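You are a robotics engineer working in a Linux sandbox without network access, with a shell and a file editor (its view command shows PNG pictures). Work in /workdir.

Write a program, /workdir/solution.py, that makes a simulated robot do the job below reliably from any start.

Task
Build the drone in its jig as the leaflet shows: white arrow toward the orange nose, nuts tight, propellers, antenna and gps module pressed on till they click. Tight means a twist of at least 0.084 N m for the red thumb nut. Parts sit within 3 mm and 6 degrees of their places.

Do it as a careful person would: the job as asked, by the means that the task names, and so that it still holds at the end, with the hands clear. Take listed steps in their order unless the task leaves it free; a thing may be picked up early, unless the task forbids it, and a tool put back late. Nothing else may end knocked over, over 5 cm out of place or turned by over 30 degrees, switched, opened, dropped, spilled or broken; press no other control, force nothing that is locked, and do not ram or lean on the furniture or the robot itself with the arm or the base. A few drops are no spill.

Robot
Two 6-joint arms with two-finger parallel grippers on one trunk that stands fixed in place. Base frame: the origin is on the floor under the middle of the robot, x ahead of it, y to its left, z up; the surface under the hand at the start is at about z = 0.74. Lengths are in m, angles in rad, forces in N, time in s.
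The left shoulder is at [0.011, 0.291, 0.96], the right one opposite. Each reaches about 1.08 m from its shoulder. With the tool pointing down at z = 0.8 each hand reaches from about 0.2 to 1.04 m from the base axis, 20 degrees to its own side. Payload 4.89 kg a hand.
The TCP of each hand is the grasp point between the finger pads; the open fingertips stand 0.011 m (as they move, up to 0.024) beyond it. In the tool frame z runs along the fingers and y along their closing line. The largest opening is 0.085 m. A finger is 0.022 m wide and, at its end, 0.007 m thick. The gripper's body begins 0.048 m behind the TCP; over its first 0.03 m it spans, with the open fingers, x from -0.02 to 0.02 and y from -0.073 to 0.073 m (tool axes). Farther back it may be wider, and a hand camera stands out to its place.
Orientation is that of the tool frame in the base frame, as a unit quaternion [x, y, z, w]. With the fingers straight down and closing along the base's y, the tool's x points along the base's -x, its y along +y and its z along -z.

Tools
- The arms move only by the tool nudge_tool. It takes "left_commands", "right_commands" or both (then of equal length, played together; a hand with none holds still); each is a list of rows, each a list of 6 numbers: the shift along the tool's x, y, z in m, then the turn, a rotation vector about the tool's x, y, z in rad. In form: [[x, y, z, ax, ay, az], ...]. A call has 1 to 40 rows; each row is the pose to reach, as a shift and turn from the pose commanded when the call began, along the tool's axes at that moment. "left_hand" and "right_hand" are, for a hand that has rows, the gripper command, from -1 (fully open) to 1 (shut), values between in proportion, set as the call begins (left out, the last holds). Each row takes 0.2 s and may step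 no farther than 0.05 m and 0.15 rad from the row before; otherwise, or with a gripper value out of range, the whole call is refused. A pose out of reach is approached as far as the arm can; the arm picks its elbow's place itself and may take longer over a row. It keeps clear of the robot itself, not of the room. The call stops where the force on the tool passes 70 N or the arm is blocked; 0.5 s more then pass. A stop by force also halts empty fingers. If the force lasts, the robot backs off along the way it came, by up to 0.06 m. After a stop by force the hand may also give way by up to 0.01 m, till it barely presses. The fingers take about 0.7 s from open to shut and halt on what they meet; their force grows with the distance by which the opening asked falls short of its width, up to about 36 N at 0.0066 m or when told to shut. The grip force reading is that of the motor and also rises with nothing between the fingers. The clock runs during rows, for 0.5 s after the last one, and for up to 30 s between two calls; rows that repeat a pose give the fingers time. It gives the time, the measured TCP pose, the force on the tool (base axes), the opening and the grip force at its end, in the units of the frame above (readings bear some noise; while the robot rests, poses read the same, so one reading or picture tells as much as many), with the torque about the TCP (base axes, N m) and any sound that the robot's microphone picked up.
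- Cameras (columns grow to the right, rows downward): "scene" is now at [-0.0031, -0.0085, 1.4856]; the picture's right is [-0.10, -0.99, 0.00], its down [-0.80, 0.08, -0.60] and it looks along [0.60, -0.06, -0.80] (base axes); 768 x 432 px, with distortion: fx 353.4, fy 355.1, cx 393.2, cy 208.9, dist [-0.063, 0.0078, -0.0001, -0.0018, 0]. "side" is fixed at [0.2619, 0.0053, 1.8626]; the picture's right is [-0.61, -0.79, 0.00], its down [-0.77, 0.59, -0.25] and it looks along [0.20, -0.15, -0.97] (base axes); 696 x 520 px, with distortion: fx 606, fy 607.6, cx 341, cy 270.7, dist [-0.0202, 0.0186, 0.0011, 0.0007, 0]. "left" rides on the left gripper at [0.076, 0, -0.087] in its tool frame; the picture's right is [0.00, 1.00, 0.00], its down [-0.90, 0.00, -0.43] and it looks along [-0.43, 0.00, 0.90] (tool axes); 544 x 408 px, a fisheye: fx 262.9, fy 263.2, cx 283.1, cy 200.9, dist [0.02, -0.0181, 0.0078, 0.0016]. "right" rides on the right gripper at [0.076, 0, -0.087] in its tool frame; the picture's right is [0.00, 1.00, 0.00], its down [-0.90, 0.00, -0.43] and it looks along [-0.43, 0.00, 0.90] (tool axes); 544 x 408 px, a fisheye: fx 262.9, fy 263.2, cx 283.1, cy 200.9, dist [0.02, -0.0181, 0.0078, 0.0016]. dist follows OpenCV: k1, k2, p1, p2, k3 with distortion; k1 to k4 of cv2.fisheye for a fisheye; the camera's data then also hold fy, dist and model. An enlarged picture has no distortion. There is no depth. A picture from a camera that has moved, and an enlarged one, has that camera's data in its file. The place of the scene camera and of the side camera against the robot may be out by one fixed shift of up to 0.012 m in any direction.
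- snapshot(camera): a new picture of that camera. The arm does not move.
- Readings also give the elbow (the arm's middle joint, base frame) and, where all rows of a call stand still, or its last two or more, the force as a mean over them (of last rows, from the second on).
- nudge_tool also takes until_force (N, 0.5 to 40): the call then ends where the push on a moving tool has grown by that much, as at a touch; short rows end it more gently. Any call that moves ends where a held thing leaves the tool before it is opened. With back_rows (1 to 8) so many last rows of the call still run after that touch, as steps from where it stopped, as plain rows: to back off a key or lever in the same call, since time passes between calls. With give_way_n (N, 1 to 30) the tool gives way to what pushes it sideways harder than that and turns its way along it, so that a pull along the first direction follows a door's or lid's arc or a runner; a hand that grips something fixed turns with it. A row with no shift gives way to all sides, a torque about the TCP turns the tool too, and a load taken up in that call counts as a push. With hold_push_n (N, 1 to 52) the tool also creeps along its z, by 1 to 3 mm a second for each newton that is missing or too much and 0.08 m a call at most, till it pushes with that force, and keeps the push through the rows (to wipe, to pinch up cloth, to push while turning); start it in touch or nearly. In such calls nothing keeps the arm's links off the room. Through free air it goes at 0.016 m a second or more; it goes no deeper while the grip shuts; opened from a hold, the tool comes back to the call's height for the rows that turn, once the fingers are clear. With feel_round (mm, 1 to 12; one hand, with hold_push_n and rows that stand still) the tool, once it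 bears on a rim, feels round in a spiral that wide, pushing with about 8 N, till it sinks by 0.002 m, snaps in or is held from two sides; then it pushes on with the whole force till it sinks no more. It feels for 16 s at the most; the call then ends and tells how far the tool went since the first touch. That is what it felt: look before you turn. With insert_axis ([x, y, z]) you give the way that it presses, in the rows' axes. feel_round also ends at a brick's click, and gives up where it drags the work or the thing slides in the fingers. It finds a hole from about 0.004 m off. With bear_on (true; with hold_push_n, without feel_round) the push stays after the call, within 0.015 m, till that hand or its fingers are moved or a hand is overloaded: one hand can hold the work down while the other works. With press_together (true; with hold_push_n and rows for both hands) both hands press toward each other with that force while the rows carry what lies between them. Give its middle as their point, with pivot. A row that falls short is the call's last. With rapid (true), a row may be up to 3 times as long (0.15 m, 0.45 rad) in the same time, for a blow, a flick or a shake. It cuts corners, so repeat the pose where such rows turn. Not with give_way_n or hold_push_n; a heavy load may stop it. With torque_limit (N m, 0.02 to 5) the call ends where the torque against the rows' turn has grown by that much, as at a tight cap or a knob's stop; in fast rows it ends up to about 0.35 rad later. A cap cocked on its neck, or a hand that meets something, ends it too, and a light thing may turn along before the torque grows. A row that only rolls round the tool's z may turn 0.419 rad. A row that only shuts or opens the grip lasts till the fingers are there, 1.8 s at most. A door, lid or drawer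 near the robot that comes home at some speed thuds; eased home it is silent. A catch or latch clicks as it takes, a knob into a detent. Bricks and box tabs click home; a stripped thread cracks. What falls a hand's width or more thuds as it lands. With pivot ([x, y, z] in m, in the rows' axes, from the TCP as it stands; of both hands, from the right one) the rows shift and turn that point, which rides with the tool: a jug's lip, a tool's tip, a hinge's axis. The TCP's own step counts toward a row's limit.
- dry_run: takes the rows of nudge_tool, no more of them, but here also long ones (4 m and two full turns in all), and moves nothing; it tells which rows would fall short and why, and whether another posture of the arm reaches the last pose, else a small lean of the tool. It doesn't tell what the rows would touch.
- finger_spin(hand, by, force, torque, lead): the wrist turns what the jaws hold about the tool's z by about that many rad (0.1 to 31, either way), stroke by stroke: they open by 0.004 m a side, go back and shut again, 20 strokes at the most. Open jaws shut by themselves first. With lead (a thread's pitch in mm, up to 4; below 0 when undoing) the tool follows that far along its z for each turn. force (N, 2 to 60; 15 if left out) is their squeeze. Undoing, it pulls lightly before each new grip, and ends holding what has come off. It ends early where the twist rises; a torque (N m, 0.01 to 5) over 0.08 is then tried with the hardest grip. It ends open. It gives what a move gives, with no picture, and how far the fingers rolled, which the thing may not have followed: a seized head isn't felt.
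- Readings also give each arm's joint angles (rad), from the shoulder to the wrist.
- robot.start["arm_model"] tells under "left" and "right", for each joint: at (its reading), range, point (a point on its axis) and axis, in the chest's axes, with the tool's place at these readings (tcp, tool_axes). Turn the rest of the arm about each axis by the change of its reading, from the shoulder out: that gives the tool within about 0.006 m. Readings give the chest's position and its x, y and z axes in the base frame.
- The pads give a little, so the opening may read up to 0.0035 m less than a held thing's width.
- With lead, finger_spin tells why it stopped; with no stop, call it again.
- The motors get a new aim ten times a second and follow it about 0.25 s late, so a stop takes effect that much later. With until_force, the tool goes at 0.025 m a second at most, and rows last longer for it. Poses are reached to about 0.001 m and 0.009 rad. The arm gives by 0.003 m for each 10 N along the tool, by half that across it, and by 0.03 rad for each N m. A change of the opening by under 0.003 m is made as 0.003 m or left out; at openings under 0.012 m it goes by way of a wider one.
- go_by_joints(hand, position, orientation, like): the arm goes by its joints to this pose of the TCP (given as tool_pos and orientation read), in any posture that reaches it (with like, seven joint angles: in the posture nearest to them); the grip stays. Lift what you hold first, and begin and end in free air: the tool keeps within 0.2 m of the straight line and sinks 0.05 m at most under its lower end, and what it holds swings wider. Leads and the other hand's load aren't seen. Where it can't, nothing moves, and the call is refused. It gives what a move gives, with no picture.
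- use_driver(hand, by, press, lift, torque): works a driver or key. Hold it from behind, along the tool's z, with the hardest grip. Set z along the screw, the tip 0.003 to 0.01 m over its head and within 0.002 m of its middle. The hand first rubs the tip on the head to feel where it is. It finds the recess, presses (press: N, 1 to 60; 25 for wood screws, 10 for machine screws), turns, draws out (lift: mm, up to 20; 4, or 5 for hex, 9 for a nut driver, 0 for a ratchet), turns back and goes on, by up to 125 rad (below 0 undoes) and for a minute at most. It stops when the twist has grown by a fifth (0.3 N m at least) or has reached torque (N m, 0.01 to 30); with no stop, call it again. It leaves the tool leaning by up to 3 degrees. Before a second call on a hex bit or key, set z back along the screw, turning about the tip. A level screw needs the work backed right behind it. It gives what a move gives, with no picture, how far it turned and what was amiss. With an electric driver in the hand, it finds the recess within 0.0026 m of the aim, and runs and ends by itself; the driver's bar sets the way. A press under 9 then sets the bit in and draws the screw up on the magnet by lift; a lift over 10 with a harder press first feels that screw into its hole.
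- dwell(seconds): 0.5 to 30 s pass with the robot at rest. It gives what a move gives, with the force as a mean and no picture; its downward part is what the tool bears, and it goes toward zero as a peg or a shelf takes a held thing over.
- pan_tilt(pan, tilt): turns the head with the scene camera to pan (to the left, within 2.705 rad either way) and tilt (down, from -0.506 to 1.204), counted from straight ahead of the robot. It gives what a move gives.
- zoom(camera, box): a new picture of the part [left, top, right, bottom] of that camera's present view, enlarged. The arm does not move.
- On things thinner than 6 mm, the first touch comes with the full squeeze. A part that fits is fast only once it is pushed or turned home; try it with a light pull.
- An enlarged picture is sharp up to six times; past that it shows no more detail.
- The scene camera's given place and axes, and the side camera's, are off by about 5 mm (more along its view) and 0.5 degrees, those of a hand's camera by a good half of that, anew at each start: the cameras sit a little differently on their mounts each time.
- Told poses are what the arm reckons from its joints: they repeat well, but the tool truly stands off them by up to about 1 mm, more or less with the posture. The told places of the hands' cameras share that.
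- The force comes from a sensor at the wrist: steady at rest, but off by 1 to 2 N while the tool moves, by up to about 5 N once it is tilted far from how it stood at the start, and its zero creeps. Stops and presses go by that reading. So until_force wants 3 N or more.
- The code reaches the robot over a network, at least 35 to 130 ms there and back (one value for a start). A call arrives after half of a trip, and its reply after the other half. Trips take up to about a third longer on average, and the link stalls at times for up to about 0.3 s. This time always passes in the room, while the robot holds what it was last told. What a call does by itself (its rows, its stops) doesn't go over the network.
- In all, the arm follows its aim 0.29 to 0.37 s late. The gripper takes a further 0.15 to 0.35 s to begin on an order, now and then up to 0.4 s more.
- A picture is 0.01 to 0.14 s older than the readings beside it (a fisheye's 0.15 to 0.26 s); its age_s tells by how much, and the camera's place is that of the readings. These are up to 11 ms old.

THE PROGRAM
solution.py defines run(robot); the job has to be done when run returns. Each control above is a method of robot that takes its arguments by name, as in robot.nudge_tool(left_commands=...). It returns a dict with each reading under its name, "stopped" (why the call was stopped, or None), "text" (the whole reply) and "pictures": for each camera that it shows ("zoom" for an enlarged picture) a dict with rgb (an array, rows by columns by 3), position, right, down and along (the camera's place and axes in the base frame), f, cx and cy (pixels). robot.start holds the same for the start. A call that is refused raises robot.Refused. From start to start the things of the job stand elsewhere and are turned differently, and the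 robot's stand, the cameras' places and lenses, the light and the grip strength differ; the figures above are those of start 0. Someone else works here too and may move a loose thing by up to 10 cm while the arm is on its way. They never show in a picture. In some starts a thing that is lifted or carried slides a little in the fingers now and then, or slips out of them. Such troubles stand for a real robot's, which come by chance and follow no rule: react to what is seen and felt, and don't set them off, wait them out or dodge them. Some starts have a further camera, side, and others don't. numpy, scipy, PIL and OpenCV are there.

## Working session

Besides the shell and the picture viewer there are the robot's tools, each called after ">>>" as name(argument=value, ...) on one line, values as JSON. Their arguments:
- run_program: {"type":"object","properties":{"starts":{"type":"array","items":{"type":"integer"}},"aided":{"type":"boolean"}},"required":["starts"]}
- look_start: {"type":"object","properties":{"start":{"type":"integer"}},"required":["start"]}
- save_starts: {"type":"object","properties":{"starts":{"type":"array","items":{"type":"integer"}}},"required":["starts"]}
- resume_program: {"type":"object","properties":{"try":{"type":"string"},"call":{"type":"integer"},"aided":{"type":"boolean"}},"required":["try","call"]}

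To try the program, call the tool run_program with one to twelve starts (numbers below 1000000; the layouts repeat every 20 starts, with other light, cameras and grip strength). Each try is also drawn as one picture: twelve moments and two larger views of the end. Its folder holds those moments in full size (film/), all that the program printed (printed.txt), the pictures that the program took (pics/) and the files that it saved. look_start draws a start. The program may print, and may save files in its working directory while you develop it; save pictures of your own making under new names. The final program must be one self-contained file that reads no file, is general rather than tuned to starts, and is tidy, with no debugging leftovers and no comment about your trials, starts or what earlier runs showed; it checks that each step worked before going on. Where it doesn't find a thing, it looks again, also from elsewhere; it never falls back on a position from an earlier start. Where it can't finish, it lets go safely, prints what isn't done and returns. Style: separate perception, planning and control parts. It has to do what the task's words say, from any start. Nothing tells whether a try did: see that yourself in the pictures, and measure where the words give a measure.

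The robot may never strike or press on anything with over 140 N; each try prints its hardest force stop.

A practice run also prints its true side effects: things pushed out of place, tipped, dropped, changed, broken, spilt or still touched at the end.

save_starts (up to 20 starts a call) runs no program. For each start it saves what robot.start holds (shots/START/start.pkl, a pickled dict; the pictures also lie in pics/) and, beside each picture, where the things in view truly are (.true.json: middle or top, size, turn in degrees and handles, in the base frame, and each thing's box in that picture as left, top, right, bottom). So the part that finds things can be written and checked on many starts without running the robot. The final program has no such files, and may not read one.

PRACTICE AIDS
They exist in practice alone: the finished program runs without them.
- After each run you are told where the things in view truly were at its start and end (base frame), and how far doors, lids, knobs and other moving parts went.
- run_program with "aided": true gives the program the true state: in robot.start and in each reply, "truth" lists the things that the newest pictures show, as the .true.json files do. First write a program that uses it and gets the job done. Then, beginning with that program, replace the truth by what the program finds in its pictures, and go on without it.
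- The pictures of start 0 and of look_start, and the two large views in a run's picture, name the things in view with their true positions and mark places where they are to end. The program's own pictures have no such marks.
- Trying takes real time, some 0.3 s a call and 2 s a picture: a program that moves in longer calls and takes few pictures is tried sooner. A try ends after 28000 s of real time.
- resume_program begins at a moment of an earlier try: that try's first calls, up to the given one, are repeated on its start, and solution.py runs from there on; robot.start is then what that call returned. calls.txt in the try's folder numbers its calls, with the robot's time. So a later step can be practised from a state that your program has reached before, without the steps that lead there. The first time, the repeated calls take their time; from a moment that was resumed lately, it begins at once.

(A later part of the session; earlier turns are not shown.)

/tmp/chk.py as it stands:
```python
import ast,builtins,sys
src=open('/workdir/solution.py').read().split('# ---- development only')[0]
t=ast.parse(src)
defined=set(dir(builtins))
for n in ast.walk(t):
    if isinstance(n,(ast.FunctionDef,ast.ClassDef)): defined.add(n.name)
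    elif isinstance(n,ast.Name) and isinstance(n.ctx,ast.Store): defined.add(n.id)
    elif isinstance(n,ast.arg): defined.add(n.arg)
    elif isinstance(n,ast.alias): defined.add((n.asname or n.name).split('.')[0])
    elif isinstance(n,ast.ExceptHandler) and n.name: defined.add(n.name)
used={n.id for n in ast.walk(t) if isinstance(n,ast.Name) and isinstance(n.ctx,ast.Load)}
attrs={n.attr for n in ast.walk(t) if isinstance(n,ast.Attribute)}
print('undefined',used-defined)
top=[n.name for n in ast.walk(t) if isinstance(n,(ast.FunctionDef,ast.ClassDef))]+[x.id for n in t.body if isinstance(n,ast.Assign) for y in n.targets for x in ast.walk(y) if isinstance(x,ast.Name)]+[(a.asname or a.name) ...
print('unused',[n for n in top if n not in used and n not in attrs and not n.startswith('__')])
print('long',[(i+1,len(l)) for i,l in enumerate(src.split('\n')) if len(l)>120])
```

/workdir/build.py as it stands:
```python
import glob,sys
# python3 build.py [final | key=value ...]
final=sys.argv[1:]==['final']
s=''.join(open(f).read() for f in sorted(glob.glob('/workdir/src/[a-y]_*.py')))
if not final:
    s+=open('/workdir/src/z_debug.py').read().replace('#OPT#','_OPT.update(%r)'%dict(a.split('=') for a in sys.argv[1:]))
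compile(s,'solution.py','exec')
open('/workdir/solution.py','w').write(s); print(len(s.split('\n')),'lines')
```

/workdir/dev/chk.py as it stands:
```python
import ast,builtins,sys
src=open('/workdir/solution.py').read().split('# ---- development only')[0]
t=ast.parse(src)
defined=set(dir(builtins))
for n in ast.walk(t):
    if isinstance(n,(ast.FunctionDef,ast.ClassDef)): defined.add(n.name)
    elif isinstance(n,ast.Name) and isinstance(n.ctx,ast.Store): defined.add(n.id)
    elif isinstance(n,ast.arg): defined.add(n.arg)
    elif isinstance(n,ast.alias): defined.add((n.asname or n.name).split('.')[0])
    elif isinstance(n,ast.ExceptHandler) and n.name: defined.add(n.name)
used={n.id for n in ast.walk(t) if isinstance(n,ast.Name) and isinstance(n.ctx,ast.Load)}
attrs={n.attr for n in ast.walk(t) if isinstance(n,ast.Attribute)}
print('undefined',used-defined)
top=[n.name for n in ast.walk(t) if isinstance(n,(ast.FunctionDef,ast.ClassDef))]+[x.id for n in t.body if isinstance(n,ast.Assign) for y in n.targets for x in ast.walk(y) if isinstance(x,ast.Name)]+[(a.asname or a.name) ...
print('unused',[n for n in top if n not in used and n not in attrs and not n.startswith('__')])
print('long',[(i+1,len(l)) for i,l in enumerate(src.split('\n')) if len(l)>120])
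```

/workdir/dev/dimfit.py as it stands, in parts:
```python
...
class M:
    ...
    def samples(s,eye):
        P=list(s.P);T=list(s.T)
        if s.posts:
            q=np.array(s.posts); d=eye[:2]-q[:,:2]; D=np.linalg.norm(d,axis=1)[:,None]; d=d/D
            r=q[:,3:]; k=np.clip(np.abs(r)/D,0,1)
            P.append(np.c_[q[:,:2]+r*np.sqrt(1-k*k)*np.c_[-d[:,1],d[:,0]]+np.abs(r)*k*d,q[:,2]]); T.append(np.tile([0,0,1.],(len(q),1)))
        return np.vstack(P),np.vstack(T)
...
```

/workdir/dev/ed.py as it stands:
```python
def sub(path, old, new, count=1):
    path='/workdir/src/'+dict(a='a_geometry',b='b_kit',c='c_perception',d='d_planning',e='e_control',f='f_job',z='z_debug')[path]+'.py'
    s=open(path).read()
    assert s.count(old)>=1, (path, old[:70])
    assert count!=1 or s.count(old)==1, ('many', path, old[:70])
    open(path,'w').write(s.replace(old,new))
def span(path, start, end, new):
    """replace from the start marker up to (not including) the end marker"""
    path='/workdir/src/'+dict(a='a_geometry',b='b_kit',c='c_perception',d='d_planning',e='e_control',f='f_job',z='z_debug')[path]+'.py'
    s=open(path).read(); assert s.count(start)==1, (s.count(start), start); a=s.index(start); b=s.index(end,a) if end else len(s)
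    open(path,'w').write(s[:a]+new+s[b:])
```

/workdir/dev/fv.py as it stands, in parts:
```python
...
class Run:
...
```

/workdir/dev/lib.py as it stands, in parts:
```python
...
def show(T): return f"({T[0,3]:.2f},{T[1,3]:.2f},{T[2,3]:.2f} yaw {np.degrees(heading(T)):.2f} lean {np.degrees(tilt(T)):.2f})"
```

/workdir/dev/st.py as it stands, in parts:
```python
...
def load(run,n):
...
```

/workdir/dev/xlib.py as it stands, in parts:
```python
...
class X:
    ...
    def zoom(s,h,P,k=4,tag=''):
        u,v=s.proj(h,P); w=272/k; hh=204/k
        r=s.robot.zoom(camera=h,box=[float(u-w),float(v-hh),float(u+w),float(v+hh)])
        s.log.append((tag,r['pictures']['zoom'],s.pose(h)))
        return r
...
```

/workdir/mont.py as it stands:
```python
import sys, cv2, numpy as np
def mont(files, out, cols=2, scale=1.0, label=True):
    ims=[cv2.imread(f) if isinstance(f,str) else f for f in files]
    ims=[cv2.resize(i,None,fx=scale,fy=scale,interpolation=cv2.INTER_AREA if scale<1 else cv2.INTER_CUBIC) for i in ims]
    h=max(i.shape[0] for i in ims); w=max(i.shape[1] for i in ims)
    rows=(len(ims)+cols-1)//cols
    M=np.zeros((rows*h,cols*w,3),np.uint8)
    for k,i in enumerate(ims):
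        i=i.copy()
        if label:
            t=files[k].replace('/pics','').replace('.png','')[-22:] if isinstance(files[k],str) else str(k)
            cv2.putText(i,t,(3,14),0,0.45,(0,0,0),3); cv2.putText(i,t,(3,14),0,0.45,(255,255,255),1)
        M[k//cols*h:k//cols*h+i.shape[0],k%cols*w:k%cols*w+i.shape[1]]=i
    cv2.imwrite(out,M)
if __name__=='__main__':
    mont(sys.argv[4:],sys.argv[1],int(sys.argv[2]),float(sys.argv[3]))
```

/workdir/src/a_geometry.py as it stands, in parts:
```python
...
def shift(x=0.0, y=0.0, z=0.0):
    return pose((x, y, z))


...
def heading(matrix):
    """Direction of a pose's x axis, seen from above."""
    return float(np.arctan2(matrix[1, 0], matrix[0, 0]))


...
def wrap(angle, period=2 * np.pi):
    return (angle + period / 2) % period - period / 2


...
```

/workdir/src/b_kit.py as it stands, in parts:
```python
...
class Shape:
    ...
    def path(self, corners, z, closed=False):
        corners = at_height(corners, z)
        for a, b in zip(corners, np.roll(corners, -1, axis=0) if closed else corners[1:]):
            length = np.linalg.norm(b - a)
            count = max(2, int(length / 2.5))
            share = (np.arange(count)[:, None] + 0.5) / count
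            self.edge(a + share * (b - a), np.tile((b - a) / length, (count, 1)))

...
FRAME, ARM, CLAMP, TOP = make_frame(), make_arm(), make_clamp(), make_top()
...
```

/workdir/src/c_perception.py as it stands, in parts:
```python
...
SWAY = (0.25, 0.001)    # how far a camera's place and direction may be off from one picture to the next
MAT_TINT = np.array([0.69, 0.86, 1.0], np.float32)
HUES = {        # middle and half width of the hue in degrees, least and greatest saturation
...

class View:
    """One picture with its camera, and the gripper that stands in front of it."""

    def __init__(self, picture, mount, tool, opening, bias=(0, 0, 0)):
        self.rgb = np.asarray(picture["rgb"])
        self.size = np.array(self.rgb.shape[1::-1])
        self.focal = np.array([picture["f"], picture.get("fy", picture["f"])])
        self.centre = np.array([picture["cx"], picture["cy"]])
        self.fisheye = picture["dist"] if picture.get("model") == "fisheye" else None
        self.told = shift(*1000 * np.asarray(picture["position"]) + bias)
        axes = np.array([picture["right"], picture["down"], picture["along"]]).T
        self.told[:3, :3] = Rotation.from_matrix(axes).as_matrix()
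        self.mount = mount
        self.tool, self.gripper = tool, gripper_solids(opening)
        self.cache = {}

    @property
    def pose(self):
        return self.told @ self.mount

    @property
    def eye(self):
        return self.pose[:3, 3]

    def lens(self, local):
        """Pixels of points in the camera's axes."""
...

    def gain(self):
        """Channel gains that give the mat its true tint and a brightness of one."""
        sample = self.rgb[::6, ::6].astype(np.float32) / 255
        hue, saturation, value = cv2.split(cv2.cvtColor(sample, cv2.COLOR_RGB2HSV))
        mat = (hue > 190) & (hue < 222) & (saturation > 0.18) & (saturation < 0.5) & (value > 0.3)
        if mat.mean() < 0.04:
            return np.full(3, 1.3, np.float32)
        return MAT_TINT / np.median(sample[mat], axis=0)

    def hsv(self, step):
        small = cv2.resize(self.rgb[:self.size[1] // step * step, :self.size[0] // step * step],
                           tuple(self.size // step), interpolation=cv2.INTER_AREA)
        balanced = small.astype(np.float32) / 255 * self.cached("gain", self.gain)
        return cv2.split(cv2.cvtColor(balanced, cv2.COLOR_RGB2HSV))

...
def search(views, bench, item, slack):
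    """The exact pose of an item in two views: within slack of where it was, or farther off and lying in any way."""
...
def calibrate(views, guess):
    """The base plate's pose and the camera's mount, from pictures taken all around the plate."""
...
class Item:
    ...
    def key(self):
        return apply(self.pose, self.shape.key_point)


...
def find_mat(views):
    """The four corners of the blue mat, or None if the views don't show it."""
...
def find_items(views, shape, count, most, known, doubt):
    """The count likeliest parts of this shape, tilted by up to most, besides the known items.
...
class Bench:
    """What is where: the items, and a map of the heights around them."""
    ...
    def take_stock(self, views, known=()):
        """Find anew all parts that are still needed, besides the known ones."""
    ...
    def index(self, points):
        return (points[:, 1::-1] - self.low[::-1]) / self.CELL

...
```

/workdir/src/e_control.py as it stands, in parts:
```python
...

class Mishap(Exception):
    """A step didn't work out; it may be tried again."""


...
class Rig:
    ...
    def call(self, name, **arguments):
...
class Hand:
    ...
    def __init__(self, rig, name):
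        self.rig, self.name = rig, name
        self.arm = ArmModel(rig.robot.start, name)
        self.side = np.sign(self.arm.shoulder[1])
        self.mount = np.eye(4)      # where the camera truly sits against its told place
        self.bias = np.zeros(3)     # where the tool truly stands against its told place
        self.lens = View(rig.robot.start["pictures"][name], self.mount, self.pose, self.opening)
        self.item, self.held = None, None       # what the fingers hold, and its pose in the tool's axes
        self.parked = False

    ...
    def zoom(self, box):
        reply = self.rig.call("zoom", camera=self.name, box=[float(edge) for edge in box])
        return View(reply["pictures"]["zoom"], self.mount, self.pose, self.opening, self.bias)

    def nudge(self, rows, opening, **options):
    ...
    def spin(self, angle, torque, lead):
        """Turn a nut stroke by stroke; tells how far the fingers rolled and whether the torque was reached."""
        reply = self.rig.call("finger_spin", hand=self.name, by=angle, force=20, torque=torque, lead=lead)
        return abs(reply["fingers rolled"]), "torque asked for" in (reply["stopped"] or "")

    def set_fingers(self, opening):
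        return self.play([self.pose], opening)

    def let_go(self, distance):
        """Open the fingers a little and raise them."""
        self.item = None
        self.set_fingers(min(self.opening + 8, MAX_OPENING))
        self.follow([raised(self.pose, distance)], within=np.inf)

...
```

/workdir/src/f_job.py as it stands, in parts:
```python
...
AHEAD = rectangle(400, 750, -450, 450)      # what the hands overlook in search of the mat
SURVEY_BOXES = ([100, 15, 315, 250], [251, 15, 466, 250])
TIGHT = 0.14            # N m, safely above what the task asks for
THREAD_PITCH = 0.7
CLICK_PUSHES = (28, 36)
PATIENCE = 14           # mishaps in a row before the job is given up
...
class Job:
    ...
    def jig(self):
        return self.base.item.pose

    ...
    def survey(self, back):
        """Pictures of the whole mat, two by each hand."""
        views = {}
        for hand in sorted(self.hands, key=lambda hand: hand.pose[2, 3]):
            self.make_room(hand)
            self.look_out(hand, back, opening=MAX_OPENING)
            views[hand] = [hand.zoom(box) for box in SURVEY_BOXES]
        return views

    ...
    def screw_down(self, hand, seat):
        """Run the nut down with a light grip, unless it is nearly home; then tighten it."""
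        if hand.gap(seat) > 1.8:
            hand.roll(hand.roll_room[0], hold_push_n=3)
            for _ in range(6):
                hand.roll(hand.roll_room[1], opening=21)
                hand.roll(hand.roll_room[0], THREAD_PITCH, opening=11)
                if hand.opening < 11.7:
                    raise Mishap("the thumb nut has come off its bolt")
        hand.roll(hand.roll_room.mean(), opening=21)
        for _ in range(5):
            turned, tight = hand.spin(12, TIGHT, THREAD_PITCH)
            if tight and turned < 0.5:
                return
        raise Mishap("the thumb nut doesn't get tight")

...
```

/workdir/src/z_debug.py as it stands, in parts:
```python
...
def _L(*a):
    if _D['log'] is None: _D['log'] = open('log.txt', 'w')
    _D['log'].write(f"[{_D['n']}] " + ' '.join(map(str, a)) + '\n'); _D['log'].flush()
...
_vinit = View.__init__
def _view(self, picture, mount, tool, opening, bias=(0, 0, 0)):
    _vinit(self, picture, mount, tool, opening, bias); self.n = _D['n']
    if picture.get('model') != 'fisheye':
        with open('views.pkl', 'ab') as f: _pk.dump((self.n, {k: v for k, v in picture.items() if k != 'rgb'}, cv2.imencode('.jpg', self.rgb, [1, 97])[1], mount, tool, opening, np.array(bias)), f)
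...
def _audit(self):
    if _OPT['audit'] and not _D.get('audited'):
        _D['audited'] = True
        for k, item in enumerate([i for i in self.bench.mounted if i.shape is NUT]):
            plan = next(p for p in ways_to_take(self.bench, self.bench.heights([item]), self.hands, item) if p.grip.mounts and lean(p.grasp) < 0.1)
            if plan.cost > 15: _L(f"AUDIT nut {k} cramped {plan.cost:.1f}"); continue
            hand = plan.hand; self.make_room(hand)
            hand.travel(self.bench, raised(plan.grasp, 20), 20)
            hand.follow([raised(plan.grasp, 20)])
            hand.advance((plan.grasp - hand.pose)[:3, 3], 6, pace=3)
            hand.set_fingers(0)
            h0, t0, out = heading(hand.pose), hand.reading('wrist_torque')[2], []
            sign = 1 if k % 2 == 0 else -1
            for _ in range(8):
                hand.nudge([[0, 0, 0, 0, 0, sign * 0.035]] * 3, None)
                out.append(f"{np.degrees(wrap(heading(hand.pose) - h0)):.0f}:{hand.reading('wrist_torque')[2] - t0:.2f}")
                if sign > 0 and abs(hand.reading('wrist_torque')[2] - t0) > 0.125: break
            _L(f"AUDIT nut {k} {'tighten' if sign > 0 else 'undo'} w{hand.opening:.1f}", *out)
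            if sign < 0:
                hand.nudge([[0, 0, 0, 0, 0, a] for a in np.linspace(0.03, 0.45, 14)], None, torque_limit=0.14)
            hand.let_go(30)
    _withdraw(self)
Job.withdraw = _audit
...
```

View /tmp/b.png

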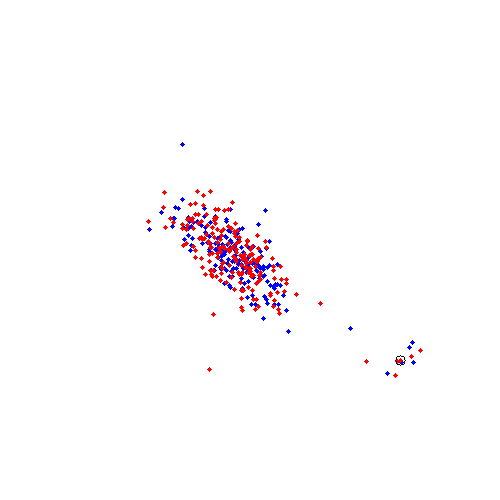

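```bash
cd /workdir/dev && cat > e12.py <<'EOF'
from ed import *
sub('c', '''class View:
    """One picture with its camera, and the gripper that stands in front of it."""

    def __init__(self, picture, mount, tool, opening, bias=(0, 0, 0)):
''', '''def tints(colours):
    """Red and blue against green, in logarithms, which a camera's colour cast only shifts."""
    return np.log(colours[..., [0, 2]] / colours[..., [1]])


def mat_tint(views):
    """The tint in which a camera shows the mat: the bluest of the pale ones that fill much of its pictures."""
    seen = tints(np.vstack([MAT_COLOUR, *(view.samples() for view in views)]))
    counts, reds, blues = np.histogram2d(*seen.T, bins=30, range=[(-0.5, 0.1), (-0.15, 0.45)])
    merit = cv2.GaussianBlur(counts, (0, 0), 1.0) * np.exp(6 * (blues[1:] - reds[1:, None]))
    red, blue = np.unravel_index(merit.argmax(), merit.shape)
    distances = np.linalg.norm(seen - (reds[red] + 0.01, blues[blue] + 0.01), axis=1)
    return np.median(seen[distances < distances.min() + 0.06], axis=0)


class View:
    """One picture with its camera, and the gripper that stands in front of it."""

    def __init__(self, picture, mount, tool, opening, bias=(0, 0, 0), tint=None):
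''')
sub('c', '''        self.cache = {}

    @property
    def pose(self):
        return self.told @ self.mount''', '''        self.cache = {}
        self.tint = mat_tint([self]) if tint is None else tint

    @property
    def pose(self):
        return self.told @ self.mount''')
span('c', '    def gain(self):', '    def hsv(self, step):', '''    def samples(self):
        """Colours from all over the picture, but for its dark parts."""
        colours = (cv2.blur(self.rgb, (3, 3))[::6, ::6].reshape(-1, 3) + np.float32(1)) / 256
        return colours[colours.max(axis=1) > 0.3]

    def gain(self):
        """Channel gains that give the mat its true colour and a brightness of one."""
        colours = self.samples()
        mat = colours[np.linalg.norm(tints(colours) - self.tint, axis=1) < 0.09]
        if len(mat) < 0.04 * self.size.prod() / 36:
            mat = 0.66 * np.exp([[self.tint[0], 0, self.tint[1]]])
        return (MAT_COLOUR / np.median(mat, axis=0)).astype(np.float32)

''')
sub('c', 'MAT_TINT = ', 'MAT_COLOUR = ')
sub('e', '''        self.item, self.held = None, None ''', '''        self.tint = self.lens.tint      # of the mat, as the camera shows it
        self.item, self.held = None, None ''')
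sub('e', '''        return View(reply["pictures"]["zoom"], self.mount, self.pose, self.opening, self.bias)
''', '''        return View(reply["pictures"]["zoom"], self.mount, self.pose, self.opening, self.bias, self.tint)

    def overlook(self):
        """Two wide pictures of the mat, which also tell the camera's colour cast."""
        views = [self.zoom(box) for box in SURVEY_BOXES]
        self.tint = mat_tint(views)
        for view in views:
            view.tint = self.tint
        return views
''')
sub('f', '''SURVEY_BOXES = ([100, 15, 315, 250], [251, 15, 466, 250])
''', '')
sub('e', '''class Mishap(Exception):''', '''SURVEY_BOXES = ([100, 15, 315, 250], [251, 15, 466, 250])


class Mishap(Exception):''')
sub('f', '''[hand.zoom(box) for box in SURVEY_BOXES]''', 'hand.overlook()')
sub('z', '''def _view(self, picture, mount, tool, opening, bias=(0, 0, 0)):
    _vinit(self, picture, mount, tool, opening, bias);''', '''def _view(self, picture, mount, tool, opening, bias=(0, 0, 0), tint=None):
    _vinit(self, picture, mount, tool, opening, bias, tint);''')
EOF
cat ed.py; python3 e12.py && cd .. && python3 build.py final && python3 dev/chk.py; cat dev/lib.py | head -20
```

```text
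def sub(path, old, new, count=1):
    path='/workdir/src/'+dict(a='a_geometry',b='b_kit',c='c_perception',d='d_planning',e='e_control',f='f_job',z='z_debug')[path]+'.py'
    s=open(path).read()
    assert s.count(old)>=1, (path, old[:70])
    assert count!=1 or s.count(old)==1, ('many', path, old[:70])
    open(path,'w').write(s.replace(old,new))
def span(path, start, end, new):
    """replace from the start marker up to (not including) the end marker"""
    path='/workdir/src/'+dict(a='a_geometry',b='b_kit',c='c_perception',d='d_planning',e='e_control',f='f_job',z='z_debug')[path]+'.py'
    s=open(path).read(); assert s.count(start)==1, (s.count(start), start); a=s.index(start); b=s.index(end,a) if end else len(s)
    open(path,'w').write(s[:a]+new+s[b:])
2251 lines
undefined set()
unused []
long []
# development only: loads the sources as one namespace
import glob,pickle,json,sys,time
sys.path.insert(0,'/workdir')
for _f in sorted(glob.glob('/workdir/src/[a-y]_*.py')): exec(compile(open(_f).read(),_f,'exec'),globals())
from mont import mont
cv2.setNumThreads(1)
def tp(pr): 
    T=np.eye(4); T[:3,:3]=pr[1]; T[:3,3]=pr[0]*1000; return T
def draw(view,shape,place,others=(),im=None,k=1,solids=False):
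    if im is None: im=cv2.resize(view.rgb[...,::-1],None,fx=k,fy=k,interpolation=cv2.INTER_CUBIC).copy()
    if solids:
        for s in shape.solids:
            h=cv2.convexHull(((view.project(apply(place,s.corners))+.5)*k-.5).astype(np.float32)); cv2.polylines(im,[(h*8).astype(np.int32)],True,(0,255,0),1,cv2.LINE_AA,3)
        return im
    sh=visible_edges(view,shape,place,others); P,_=shape.edges(apply(inverse(place),view.eye))
    for p in view.project(apply(place,P[sh])): cv2.circle(im,tuple((((p+.5)*k-.5)*16).astype(int)),int(14*k**.5),(0,255,0),-1,cv2.LINE_AA,4)
    return im
def draw_gripper(view,im,k=1):
    m=view.blind(1).astype(np.uint8); c,_=cv2.findContours(cv2.resize(m,None,fx=k,fy=k,interpolation=cv2.INTER_NEAREST),cv2.RETR_LIST,cv2.CHAIN_APPROX_SIMPLE); cv2.drawContours(im,c,-1,(0,255,255),1); return im
def show(T): return f"({T[0,3]:.2f},{T[1,3]:.2f},{T[2,3]:.2f} yaw {np.degrees(heading(T)):.2f} lean {np.degrees(tilt(T)):.2f})"
```

```bash
cd /workdir/dev && cat > cast3.py <<'EOF'
from fv import *
from multiprocessing import Pool
def lens(st,name,g=None):
    p=dict(st['pictures'][name])
    if g is not None: p['rgb']=np.clip(np.asarray(p['rgb'])*g,0,255).astype(np.uint8)
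    T=shift(*1000*np.array(st[name+'_tool_pos'])); T[:3,:3]=Rotation.from_quat(st[name+'_orientation']).as_matrix()
    return View(p,np.eye(4),T,1000*st[name+'_grip_width'])
def one(f):
    st=pickle.load(open(f,'rb')); out=[]
    s=int(f.split('/')[-2].split('start')[-1])
    for g in (None,(1.1,1,0.9),(0.87,1,1.08)):
        vs=[lens(st,n,g) for n in ('left','right')]; m=find_mat(vs)
        out.append((np.r_[m.mean(0),np.ptp(m,axis=0)] if m is not None else np.zeros(4),[v.tint for v in vs]))
    return s,out
fs=sorted(glob.glob('/workdir/shots/*/start.pkl')+glob.glob('/workdir/runs/02[24]*/start.pkl'))
R=Pool(4).map(one,fs)
ref={k:np.median([o[0][0] for s,o in R if s%20==k],axis=0) for k in range(20)}
for k in (0,1,2): 
    e=np.array([o[k][0]-ref[s%20] for s,o in R]); print(k,'bad',[(s,x.round().astype(int).tolist()) for (s,_),x in zip(R,e) if np.abs(x[:2]).max()>40])
t=[(s,n,*o[0][1][i]) for s,o in R for i,n in enumerate('lr')]
t.sort(key=lambda x:x[3]-x[2]); print([f"{s}{n}:{u:.2f},{v:.2f}" for s,n,u,v in t[:10]+t[-6:]])
EOF
python3 cast3.py; nproc
cat > cast4.py <<'EOF'
from fv import *
R=Run('024_80')
def tinted(ns,sv):
    t=mat_tint([R.view(n) for n in sv]); vs=[R.view(n) for n in ns]
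    for v in vs: v.tint=t
    print('tint',t.round(2)); return vs
vs=tinted([19,21,23,25],[3,4])
f=calibrate(vs,shift(593.5,-118.2,750)@spin(np.pi)); print(show(f.pose),f.support)
sv=tinted([3,4],[3,4])+tinted([7,8],[7,8])
b=Bench(find_mat(sv)); b.items=find_items(sv,FRAME,1,0,[],b.doubt); b.items[0].mounted=True; b.take_stock(sv)
print([(i.shape.name[:5], *i.key[:2].round().astype(int).tolist()) for i in b.items])
EOF
python3 cast4.py
```

```text
0 bad []
1 bad []
2 bad []
['80r:-0.06,0.04', '1032r:-0.10,0.07', '72l:-0.14,0.04', '1086l:-0.15,0.06', '1010r:-0.15,0.06', '54l:-0.17,0.05', '59l:-0.14,0.08', '1072r:-0.16,0.07', '1029r:-0.24,-0.01', '1020r:-0.14,0.09', '1000l:-0.31,0.17', '1087r:-0.31,0.18', '1012l:-0.30,0.21', '3l:-0.27,0.27', '48l:-0.33,0.23', '1052r:-0.41,0.26']
2
tint [-0.07  0.04]
(594.46,-119.45,751.31 yaw 179.73 lean 0.19) 0.82186616399623
tint [-0.07  0.04]
tint [-0.22  0.12]
[('base ', 561, -119), ('motor', 525, -45), ('motor', 722, -31), ('motor', 492, -156), ('motor', 444, -2), ('top p', 709, -400), ('clamp', 710, -296), ('speed', 517, -252), ('fligh', 515, -354), ('camer', 613, -294), ('tail ', 620, -398), ('anten', 467, -489), ('thumb', 440, -319), ('thumb', 457, -367), ('thumb', 607, -185), ('thumb', 577, -214), ('gps m', 511, -428), ('pink ', 546, -538), ('pink ', 753, 293), ('yello', 545, 219), ('yello', 693, -496)]
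```

```bash
cd /workdir/dev && cat > cast5.py <<'EOF'
from fv import *
from multiprocessing import Pool
def old(v):
    sample = v.rgb[::6, ::6].astype(np.float32) / 255
    hue, saturation, value = cv2.split(cv2.cvtColor(sample, cv2.COLOR_RGB2HSV))
    mat = (hue > 190) & (hue < 222) & (saturation > 0.18) & (saturation < 0.5) & (value > 0.3)
    return np.full(3, 1.3, np.float32) if mat.mean() < 0.04 else MAT_COLOUR / np.median(sample[mat], axis=0)
def one(d):
    R=Run(os.path.basename(d)); ks=sorted(R.raw); st=pickle.load(open(d+'/start.pkl','rb'))
    hand={}; last=None
    for l in open(d+'/log.txt'):
        w=l.split()
        if len(w)>3 and w[1][0]=='t' and w[2] in 'lr': hand[int(w[0][1:-1])]=w[2]
    hk=sorted(hand); H=lambda n: hand[max(k for k in hk if k<n)]
    tint={H(ks[i]):mat_tint([R.view(ks[i]),R.view(ks[i+1])]) for i in (0,2)}
    out=[]
    for n in ks:
        v=R.view(n); v.tint=tint[H(n)]; out.append((os.path.basename(d),n,np.log(v.gain()/old(v)),old(v)[0]==np.float32(1.3),v.gain()))
    return out
A=sum(Pool(2).map(one,[d for d in sorted(glob.glob('/workdir/runs/02[24]_*')) if not d.endswith('80')]),[])
e=np.array([np.abs(a[2]).max() for a in A]); print(len(A),np.percentile(e,[50,90,99,99.9]).round(3),'old fallbacks',sum(a[3] for a in A))
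for i in np.argsort(-e)[:14]: print(A[i][0],A[i][1],A[i][2].round(2),A[i][3],A[i][4].round(2))
EOF
python3 cast5.py; grep -n "AUDIT\|=== thumb\|spin<" ../runs/024_start76/log.txt | cut -c1-150 | head -14
```

```text
3528 [0.007 0.014 0.062 0.362] old fallbacks 33
022_start48 415 [-0.34 -0.52 -0.59] False [1.62 1.44 1.32]
022_start48 412 [-0.28 -0.49 -0.59] False [1.46 1.3  1.19]
022_start50 470 [-0.4  -0.37 -0.37] False [1.32 1.3  1.32]
022_start48 459 [-0.38 -0.37 -0.36] False [1.34 1.3  1.26]
022_start55 339 [-0.34 -0.35 -0.34] False [1.25 1.15 1.11]
022_start55 336 [-0.33 -0.34 -0.33] False [1.31 1.2  1.16]
024_start82 335 [0.25 0.26 0.25] False [1.86 1.78 1.78]
024_start72 90 [0.03 0.11 0.23] True [1.34 1.45 1.64]
024_start72 492 [0.01 0.1  0.21] True [1.31 1.43 1.6 ]
022_start48 436 [-0.11 -0.2  -0.21] False [1.9  1.64 1.51]
024_start72 478 [-0.2  -0.18 -0.17] False [1.28 1.39 1.57]
024_start72 4 [-0.03  0.06  0.18] True [1.26 1.38 1.56]
024_start72 88 [-0.18 -0.16 -0.14] False [1.38 1.49 1.68]
024_start72 70 [-0.15 -0.13 -0.12] False [1.32 1.42 1.6 ]
285:[233] === thumb nut right at (548.6,-128.3,750.0 y0.0 l0.0) cost 0.9 cpu 21 real 780
318:[262] t472 r spin<screw_down r0 {'by': 12, 'force': 20, 'torque': 0.14, 'lead': 0.7} -> (562.3,-52.1,822.7 y-152.0 l0.5) F[-0.8, 0.1, 0.0] w20.4 S
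320:[263] t485 r spin<screw_down r0 {'by': 12, 'force': 20, 'torque': 0.14, 'lead': 0.7} -> (562.2,-51.9,822.7 y-157.3 l0.5) F[0.1, 0.2, 0.2] w19.6 ST
325:[266] === thumb nut right at (469.1,-124.7,750.0 y0.0 l0.0) cost 0.9 cpu 22 real 1366
372:[307] t608 r spin<screw_down r0 {'by': 12, 'force': 20, 'torque': 0.14, 'lead': 0.7} -> (562.2,11.9,822.9 y88.5 l1.1) F[-0.4, -0.1, -0.4] w21.1 ST
374:[308] t620 r spin<screw_down r0 {'by': 12, 'force': 20, 'torque': 0.14, 'lead': 0.7} -> (562.1,11.9,822.9 y87.1 l1.2) F[0.0, 0.6, -0.2] w20.0 STOP
379:[311] === thumb nut right at (482.6,-286.3,750.0 y0.0 l0.0) cost 1.7 cpu 23 real 1856
412:[340] t724 r spin<screw_down r0 {'by': 12, 'force': 20, 'torque': 0.14, 'lead': 0.7} -> (626.5,-51.1,824.1 y120.9 l0.3) F[-0.4, 0.3, 0.0] w21.1 ST
414:[341] t736 r spin<screw_down r0 {'by': 12, 'force': 20, 'torque': 0.14, 'lead': 0.7} -> (626.5,-51.1,824.1 y118.2 l0.3) F[-0.3, 0.4, 0.0] w20.4 ST
419:[344] === thumb nut right at (483.9,-207.1,750.0 y0.0 l0.0) cost 1.6 cpu 24 real 2159
453:[373] t852 r spin<screw_down r0 {'by': 12, 'force': 20, 'torque': 0.14, 'lead': 0.7} -> (627.6,12.0,822.9 y-152.6 l0.4) F[-0.9, -0.2, -0.1] w20.4 
455:[374] t864 r spin<screw_down r0 {'by': 12, 'force': 20, 'torque': 0.14, 'lead': 0.7} -> (627.8,12.0,823.0 y-158.3 l0.3) F[-0.3, 0.1, -0.3] w19.6 S
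619:[511] AUDIT nut 0 tighten w12.6 -2:0.13
634:[525] AUDIT nut 1 undo w12.6 2:-0.04 4:-0.05 6:-0.05 8:-0.05 10:-0.04 12:-0.03 14:-0.03 16:-0.03
```

```bash
cd /workdir && cp solution.py /tmp/final_024b.py && sed -n 258,266p runs/024_start76/calls.txt && cat > solution.py <<'EOF'
import numpy as np, json
def run(robot):
    log=open('exp.txt','w')
    def nut(tag, r):
        s=robot.snapshot(camera='right')
        t=s['truth']; t=t if isinstance(t,list) else sum((v if isinstance(v,list) else [v] for v in t.values()),[])
        if tag=='start': log.write(json.dumps(s['truth'],default=str)[:1500]+'\n')
        def near(name):
            c=[x for x in t if name in json.dumps(x,default=str)]
            c.sort(key=lambda x: np.hypot(x['middle'][0]-0.563,x['middle'][1]+0.052))
            return {k:v for k,v in c[0].items() if k=='middle' or 'turn' in k} if c else None
        log.write(f"{tag}: j {r['right_joint angles'][-1]} tz {r['right_wrist_torque'][2]} w {r['right_grip_width']} {r.get('fingers rolled','')} {(r.get('stopped') or '')[:50]} nut {near('thumb nut')} top {near('top plate')}\n"); log.flush()
    Z=[0,0,0,0,0,0]
    nut('start',robot.start)
    nut('shut',robot.nudge_tool(right_commands=[Z],right_hand=1))
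    for k in range(5): nut('+2',robot.nudge_tool(right_commands=[[0,0,0,0,0,0.035]]*3))
    nut('+20 at once',robot.nudge_tool(right_commands=[[0,0,0,0,0,0.35]]))
    nut('dwell',robot.dwell(seconds=2))
    for k in range(5): nut('-2',robot.nudge_tool(right_commands=[[0,0,0,0,0,-0.035]]*3))
    nut('-20 at once',robot.nudge_tool(right_commands=[[0,0,0,0,0,-0.35]]))
    nut('open',robot.nudge_tool(right_commands=[Z],right_hand=0.5))
    for tq in (0.084,0.11,0.14,0.14,0.18,0.22):
        nut(f'spin {tq}',robot.finger_spin(hand='right',by=6,force=20,torque=tq,lead=0.7))
    print('done')
EOF
```

```text
258 433.5 s nudge_tool
259 438.1 s nudge_tool
260 442.9 s nudge_tool
261 446.0 s nudge_tool
262 471.9 s finger_spin
263 484.6 s finger_spin
264 485.9 s nudge_tool
265 487.3 s nudge_tool
266 487.4 s zoom
```

>>> resume_program(try="024_start76", call=263, aided=true)

```text
start 76: the program crashed; ended at 485 s after 1 calls; force stops 0; side effects: none; picture: runs/030_start76/film.png
truly, at the start (base frame, m): motor arm middle [0.503, 0.0, 0.766], turned -71.0 degrees; motor arm middle [0.491, 0.109, 0.766], turned 28.0 degrees; motor arm middle [0.515, 0.217, 0.766], turned 167.0 degrees; motor arm middle [0.692, 0.125, 0.771], turned -60.0 degrees; silver clamp plate middle [0.71, -0.2, 0.76], turned -90.0 degrees; blue speed controller middle [0.537, -0.182, 0.754], turned -90.0 degrees; green flight controller middle [0.533, -0.255, 0.754], turned -90.0 degrees; orange camera pod middle [0.602, -0.197, 0.762], turned -99.0 degrees; teal tail mount middle [0.615, -0.3, 0.762], turned -90.0 degrees; top plate middle [0.71, -0.302, 0.762], turned -90.0 degrees; red thumb nut middle [0.481, -0.286, 0.755], turned -98.0 degrees; red thumb nut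 middle [0.47, -0.125, 0.755], turned -104.0 degrees; red thumb nut middle [0.55, -0.128, 0.755], turned 144.0 degrees; red thumb nut middle [0.482, -0.207, 0.755], turned -86.0 degrees; white gps module middle [0.533, -0.318, 0.757], turned -90.0 degrees; push-in antenna middle [0.47, -0.392, 0.784], turned -90.0 degrees
truly, at the end (base frame, m): motor arm middle [0.549, 0.027, 0.771], turned 134.0 degrees; motor arm middle [0.548, -0.066, 0.771], turned -135.0 degrees; motor arm middle [0.641, -0.067, 0.771], turned -46.0 degrees; motor arm middle [0.642, 0.027, 0.771], turned 45.0 degrees; silver clamp plate middle [0.595, -0.02, 0.769], turned -91.0 degrees; blue speed controller middle [0.599, -0.02, 0.775], turned -91.0 degrees; green flight controller middle [0.595, -0.02, 0.784], turned -91.0 degrees; orange camera pod middle [0.548, -0.019, 0.782], turned -91.0 degrees; teal tail mount middle [0.639, -0.021, 0.783], turned -91.0 degrees; top plate middle [0.596, -0.02, 0.798], turned -91.0 degrees; red thumb nut middle [0.481, -0.286, 0.755], turned -98.0 degrees; red thumb nut middle [0.47, -0.125, 0.755], turned -104.0 degrees; red thumb nut middle [0.563, -0.051, 0.802], turned 90.0 degrees; red thumb nut middle [0.482, -0.207, 0.755], turned -86.0 degrees; white gps module middle [0.533, -0.318, 0.757], turned -90.0 degrees; push-in antenna middle [0.47, -0.392, 0.784], turned -90.0 degrees
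Traceback (most recent call last):
  File "solution.py", line 14, in run
    nut('start',robot.start)
    ~~~^^^^^^^^^^^^^^^^^^^^^
  File "solution.py", line 12, in nut
    log.write(f"{tag}: j {r['right_joint angles'][-1]} tz {r['right_wrist_torque'][2]} w {r['right_grip_width']} {r.get('fingers rolled','')} {(r.get('stopped') or '')[:50]} nut {near('thumb nut')} top {near('top plate')}\n"); log.flush()
                                                                                                                                                                                   ~~~~^^^^^^^^^^^^^
  File "solution.py", line 10, in near
    c.sort(key=lambda x: np.hypot(x['middle'][0]-0.563,x['middle'][1]+0.052))
    ~~~~~~^^^^^^^^^^^^^^^^^^^^^^^^^^^^^^^^^^^^^^^^^^^^^^^^^^^^^^^^^^^^^^^^^^^
  File "solution.py", line 10, in <lambda>
    c.sort(key=lambda x: np.hypot(x['middle'][0]-0.563,x['middle'][1]+0.052))
                                  ~^^^^^^^^^^
KeyError: 'middle'
```

```bash
cd /workdir; cat runs/030_start76/exp.txt | cut -c1-900
```

```text
[{"name": "motor arm", "centre": [0.549, 0.027, 0.771], "size": [0.112, 0.026, 0.042], "yaw": 134.0, "tilt": 0, "foot_top_z": [0.75, 0.792]}, {"name": "motor arm", "centre": [0.548, -0.066, 0.771], "size": [0.112, 0.026, 0.042], "yaw": -135.0, "tilt": 0, "foot_top_z": [0.75, 0.792]}, {"name": "motor arm", "centre": [0.641, -0.067, 0.771], "size": [0.112, 0.026, 0.042], "yaw": -46.0, "tilt": 0, "foot_top_z": [0.75, 0.792]}, {"name": "motor arm", "centre": [0.642, 0.027, 0.771], "size": [0.112, 0.026, 0.042], "yaw": 45.0, "tilt": 0, "foot_top_z": [0.75, 0.792]}, {"name": "silver clamp plate", "centre": [0.595, -0.02, 0.769], "size": [0.08, 0.08, 0.002], "yaw": -91.0, "tilt": 0, "foot_top_z": [0.768, 0.771]}, {"name": "blue speed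 controller", "centre": [0.599, -0.02, 0.775], "size": [0.042, 0.05, 0.009], "yaw": -91.0, "tilt": 0, "foot_top_z": [0.77, 0.78]}, {"name": "green flight controller
```

```bash
cd /workdir && sed -i "s/x\['middle'\]/x['centre']/g; s/k=='middle' or 'turn' in k/k in ('centre','yaw')/" solution.py && grep -n "centre" solution.py | cut -c1-140
```

```text
10:            c.sort(key=lambda x: np.hypot(x['centre'][0]-0.563,x['centre'][1]+0.052))
11:            return {k:v for k,v in c[0].items() if k in ('centre','yaw')} if c else None
```

>>> resume_program(try="024_start76", call=263, aided=true)

```text
start 76: the program ran to its end; ended at 583 s after 43 calls; force stops 0; side effects: none; picture: runs/031_start76/film.png
truly, at the start (base frame, m): motor arm middle [0.503, 0.0, 0.766], turned -71.0 degrees; motor arm middle [0.491, 0.109, 0.766], turned 28.0 degrees; motor arm middle [0.515, 0.217, 0.766], turned 167.0 degrees; motor arm middle [0.692, 0.125, 0.771], turned -60.0 degrees; silver clamp plate middle [0.71, -0.2, 0.76], turned -90.0 degrees; blue speed controller middle [0.537, -0.182, 0.754], turned -90.0 degrees; green flight controller middle [0.533, -0.255, 0.754], turned -90.0 degrees; orange camera pod middle [0.602, -0.197, 0.762], turned -99.0 degrees; teal tail mount middle [0.615, -0.3, 0.762], turned -90.0 degrees; top plate middle [0.71, -0.302, 0.762], turned -90.0 degrees; red thumb nut middle [0.481, -0.286, 0.755], turned -98.0 degrees; red thumb nut middle [0.47, -0.125, 0.755], turned -104.0 degrees; red thumb nut middle [0.55, -0.128, 0.755], turned 144.0 degrees; red thumb nut middle [0.482, -0.207, 0.755], turned -86.0 degrees; white gps module middle [0.533, -0.318, 0.757], turned -90.0 degrees; push-in antenna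 middle [0.47, -0.392, 0.784], turned -90.0 degrees
truly, at the end (base frame, m): motor arm middle [0.549, 0.027, 0.771], turned 134.0 degrees; motor arm middle [0.548, -0.066, 0.771], turned -136.0 degrees; motor arm middle [0.64, -0.068, 0.771], turned -46.0 degrees; motor arm middle [0.642, 0.026, 0.771], turned 44.0 degrees; silver clamp plate middle [0.595, -0.02, 0.769], turned -91.0 degrees; blue speed controller middle [0.599, -0.02, 0.775], turned -91.0 degrees; green flight controller middle [0.595, -0.02, 0.784], turned -91.0 degrees; orange camera pod middle [0.548, -0.019, 0.782], turned -91.0 degrees; teal tail mount middle [0.638, -0.021, 0.782], turned -91.0 degrees; top plate middle [0.596, -0.02, 0.798], turned -91.0 degrees; red thumb nut middle [0.481, -0.286, 0.755], turned -98.0 degrees; red thumb nut middle [0.47, -0.125, 0.755], turned -104.0 degrees; red thumb nut middle [0.562, -0.051, 0.802], turned 70.0 degrees; red thumb nut middle [0.482, -0.207, 0.755], turned -86.0 degrees; white gps module middle [0.533, -0.318, 0.757], turned -90.0 degrees; push-in antenna middle [0.47, -0.392, 0.784], turned -90.0 degrees
done
```

```bash
cd /workdir; tail -n +2 $(ls -d runs/03*_start76 | tail -1)/exp.txt | sed "s/'centre': //g; s/'yaw': //g" | cut -c1-200
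```

```text
start: j 0.019 tz 0.0 w 0.0196 0.017 the twist at the wrist rose to the torque asked fo nut {[0.563, -0.051, 0.802], 90.0} top {[0.596, -0.02, 0.798], -91.0}
shut: j 0.021 tz -0.01 w 0.0126   nut {[0.563, -0.051, 0.802], 90.0} top {[0.596, -0.02, 0.798], -91.0}
+2: j 0.052 tz 0.06 w 0.0126   nut {[0.562, -0.051, 0.802], 90.0} top {[0.596, -0.02, 0.798], -91.0}
+2: j 0.086 tz 0.07 w 0.0126   nut {[0.562, -0.051, 0.802], 89.0} top {[0.596, -0.02, 0.798], -91.0}
+2: j 0.122 tz 0.12 w 0.0126   nut {[0.562, -0.051, 0.802], 87.0} top {[0.596, -0.02, 0.798], -91.0}
+2: j 0.157 tz 0.11 w 0.0129   nut {[0.562, -0.051, 0.802], 86.0} top {[0.596, -0.02, 0.798], -91.0}
+2: j 0.192 tz 0.13 w 0.0129   nut {[0.562, -0.051, 0.802], 84.0} top {[0.596, -0.02, 0.798], -91.0}
+20 at once: j 0.541 tz 0.2 w 0.0133   nut {[0.562, -0.051, 0.802], 74.0} top {[0.596, -0.02, 0.798], -91.0}
dwell: j 0.545 tz 0.07 w 0.0133   nut {[0.562, -0.051, 0.802], 74.0} top {[0.596, -0.02, 0.798], -91.0}
-2: j 0.51 tz 0.0 w 0.0133   nut {[0.562, -0.051, 0.802], 74.0} top {[0.596, -0.02, 0.798], -91.0}
-2: j 0.473 tz 0.03 w 0.0129   nut {[0.562, -0.051, 0.802], 74.0} top {[0.596, -0.02, 0.798], -91.0}
-2: j 0.442 tz 0.04 w 0.0129   nut {[0.562, -0.051, 0.802], 74.0} top {[0.596, -0.02, 0.798], -91.0}
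-2: j 0.403 tz 0.01 w 0.0129   nut {[0.562, -0.051, 0.802], 74.0} top {[0.596, -0.02, 0.798], -91.0}
-2: j 0.367 tz -0.01 w 0.0129   nut {[0.562, -0.051, 0.802], 74.0} top {[0.596, -0.02, 0.798], -91.0}
-20 at once: j 0.03 tz -0.19 w 0.0126   nut {[0.563, -0.051, 0.802], 87.0} top {[0.595, -0.019, 0.798], -89.0}
open: j 0.023 tz 0.01 w 0.0215   nut {[0.563, -0.051, 0.802], 87.0} top {[0.595, -0.019, 0.798], -89.0}
spin 0.084: j 0.07 tz 0.01 w 0.0196 0.017 the twist at the wrist rose to the torque asked fo nut {[0.563, -0.051, 0.802], 86.0} top {[0.596, -0.02, 0.798], -90.0}
spin 0.11: j 0.115 tz 0.0 w 0.0196 0.017 the twist at the wrist rose to the torque asked fo nut {[0.563, -0.051, 0.802], 84.0} top {[0.596, -0.02, 0.798], -91.0}
spin 0.14: j 0.171 tz 0.0 w 0.0196 0.017 the twist at the wrist rose to the torque asked fo nut {[0.562, -0.051, 0.802], 82.0} top {[0.596, -0.02, 0.798], -91.0}
spin 0.14: j 0.229 tz 0.0 w 0.0196 0.017 the twist at the wrist rose to the torque asked fo nut {[0.562, -0.051, 0.802], 79.0} top {[0.596, -0.02, 0.798], -91.0}
spin 0.18: j 0.342 tz 0.01 w 0.0196 0.0 the twist at the wrist rose to the torque asked fo nut {[0.562, -0.051, 0.802], 73.0} top {[0.596, -0.02, 0.798], -91.0}
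spin 0.22: j 0.41 tz 0.01 w 0.0196 0.0 the twist at the wrist rose to the torque asked fo nut {[0.562, -0.051, 0.802], 70.0} top {[0.596, -0.02, 0.798], -91.0}
```

```bash
cd /workdir && cp /tmp/final_024b.py solution.py && python3 - <<'EOF'
import re,glob
for d in sorted(glob.glob('runs/024_start*')):
    L=open(d+'/log.txt').read().split('\n')
    T={int(b[1:b.index(']')]):b for b in re.split(r'\n(?=\[\d+\] )',open(d+'/texts.txt').read())}
    order=[]
    for l in L:
        if 'spin<screw_down' in l:
            p=tuple(round(float(v)) for v in re.search(r'-> \(([-\d.]+),([-\d.]+)',l).groups())
            if not order or abs(order[-1][0]-p[0])+abs(order[-1][1]-p[1])>10: order.append(p)
    for i,l in enumerate(L):
        if 'AUDIT' in l and 'cramped' not in l:
            n=int(l[1:l.index(']')]); k=len(l.split(' w')[1].split())-1
            h='left' if L[i-1].split()[2]=='l' else 'right'
            p=[float(v) for v in re.search(r'-> \(([-\d.]+),([-\d.]+)',L[i-1]).groups()]
            o=min(range(len(order)),key=lambda j:abs(order[j][0]-p[0])+abs(order[j][1]-p[1]))
            rear=p[0]>sum(q[0] for q in order)/4
            tz=[float(re.search(h+r'_wrist_torque: \[.*, (.*)\]',T[m]).group(1)) for m in range(n-k-1,n+1)]
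            if 'tighten' in l: print(d[-2:],'order',o,'rear' if rear else 'front',h[0],' '.join(f'{int(round(100*(t-tz[0]))):3d}' for t in tz[1:]))
EOF
```

```text
72 order 1 front l  -1   6   7   6   6   7   7  12
72 order 2 rear r   0   7   7   6   7   6   6  10  28
73 order 1 front l  -2   6   7   6   9  10   8  13
73 order 0 front l   0   9  11  11  11  12  11   9  11
74 order 3 rear l   1   9  12   8  11  11  23
74 order 1 front l  -3   9  10
75 order 3 rear l   0   3   3   2   0  -1  -1  -4   2
75 order 1 front l   4   9  12  11  12  17
76 order 1 front l  -3  10
76 order 0 front l   1  11  12  13  12  10  10  10  10
77 order 3 rear r  -1   0  -1  -1  -1   2   5   7  12
77 order 1 front r  -2   3   5   7  12
78 order 1 rear l  -3  -2   4   4   6   6   8   6   9
78 order 2 front l   1   9   9  10  10  10  12  11  14
79 order 0 front l   0   6   7   7   9  12  11  12  11
79 order 1 rear l   4  14  10  10  14  12  10  10  11
81 order 3 rear l  -2   1   0  -2   1   5  10  13
81 order 0 front l   1   5   7   8  10  10   9  10   8
82 order 0 front l  -1   1   4   2   2   2   1   2   3
82 order 2 rear l   3  13   8   8   9   7  10   8   8
83 order 1 front r   3  10  10  12  10  11  10   9  11
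83 order 3 rear r  -2   8   8   9  10   9  10  10   9
```

```bash
cd /workdir && for d in runs/022_* runs/024_*; do echo -n "$(grep -h 'right_grasp_force' $d/texts.txt | awk '{print $2}' | sort -n | tail -1) "; done; echo; grep -h -B2 -A0 "^stopped" runs/02[24]_*/texts.txt | grep -A2 "fingers rolled" | grep "^stopped" | sort | uniq -c; grep -h "fingers rolled" runs/02[24]_*/texts.txt | awk '{printf "%.1f\n",$3}' | sort -n | uniq -c | tr '\n' ';'; grep -n -i "slip\|0.32" runs/01[0-4]*/printed.txt | head -5 | cut -c1-300
```

```text
34.4 37.7 40.4 41.5 43.5 33.7 28.7 38.7 32.6 37.6 39.5 39.6 40.4 33.7 36.4 32.3 39.5 32.4 32.5 33.8 0.2 30.5 36.4 30.8 
    189 stopped: the twist at the wrist rose to the torque asked for
     93 0.0;      2 0.2;      1 0.3;      1 0.4;      1 1.4;     10 1.7;     27 1.8;      1 1.9;     11 2.0;      5 2.1;      2 2.3;      1 2.5;     19 2.6;      7 2.7;      1 2.9;      5 3.0;      1 3.6;      1 4.0;      1 12.0;
```

```bash
cd /workdir/dev && cat > e13.py <<'EOF'
from ed import *
sub('f', """TIGHT = 0.14            # N m, safely above what the task asks for
""", """TIGHT = 0.084           # N m
TORQUES = TIGHT * np.array([2, 2, 2, 1.7, 1.4, 1.4])        # for each go at a nut: less, should the pads slip
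""")
sub('f', """        for _ in range(5):
            turned, tight = hand.spin(12, TIGHT, THREAD_PITCH)
""", """        for torque in TORQUES.tolist():
            turned, tight = hand.spin(12, torque, THREAD_PITCH)
""")
span('z', "            hand.set_fingers(0)\n", "            hand.let_go(30)\n    _withdraw", """            h0 = heading(hand.pose)
            r = self.rig.call('finger_spin', hand=hand.name, by=0.4, force=20, torque=0.11, lead=0.7)
            _L(f"AUDIT nut {k} at {hand.pose[0, 3] - self.jig[0, 3]:.0f} rolled {r['fingers rolled']} wrist {np.degrees(wrap(heading(hand.pose) - h0)):.1f} {(r['stopped'] or '')[:60]}")
""")
EOF
python3 e13.py && cd .. && python3 build.py final && python3 dev/chk.py && mkdir -p old/v032 && cp src/*.py solution.py old/v032/ && python3 build.py audit=1
```

```text
2252 lines
undefined set()
unused []
long []
2409 lines
```

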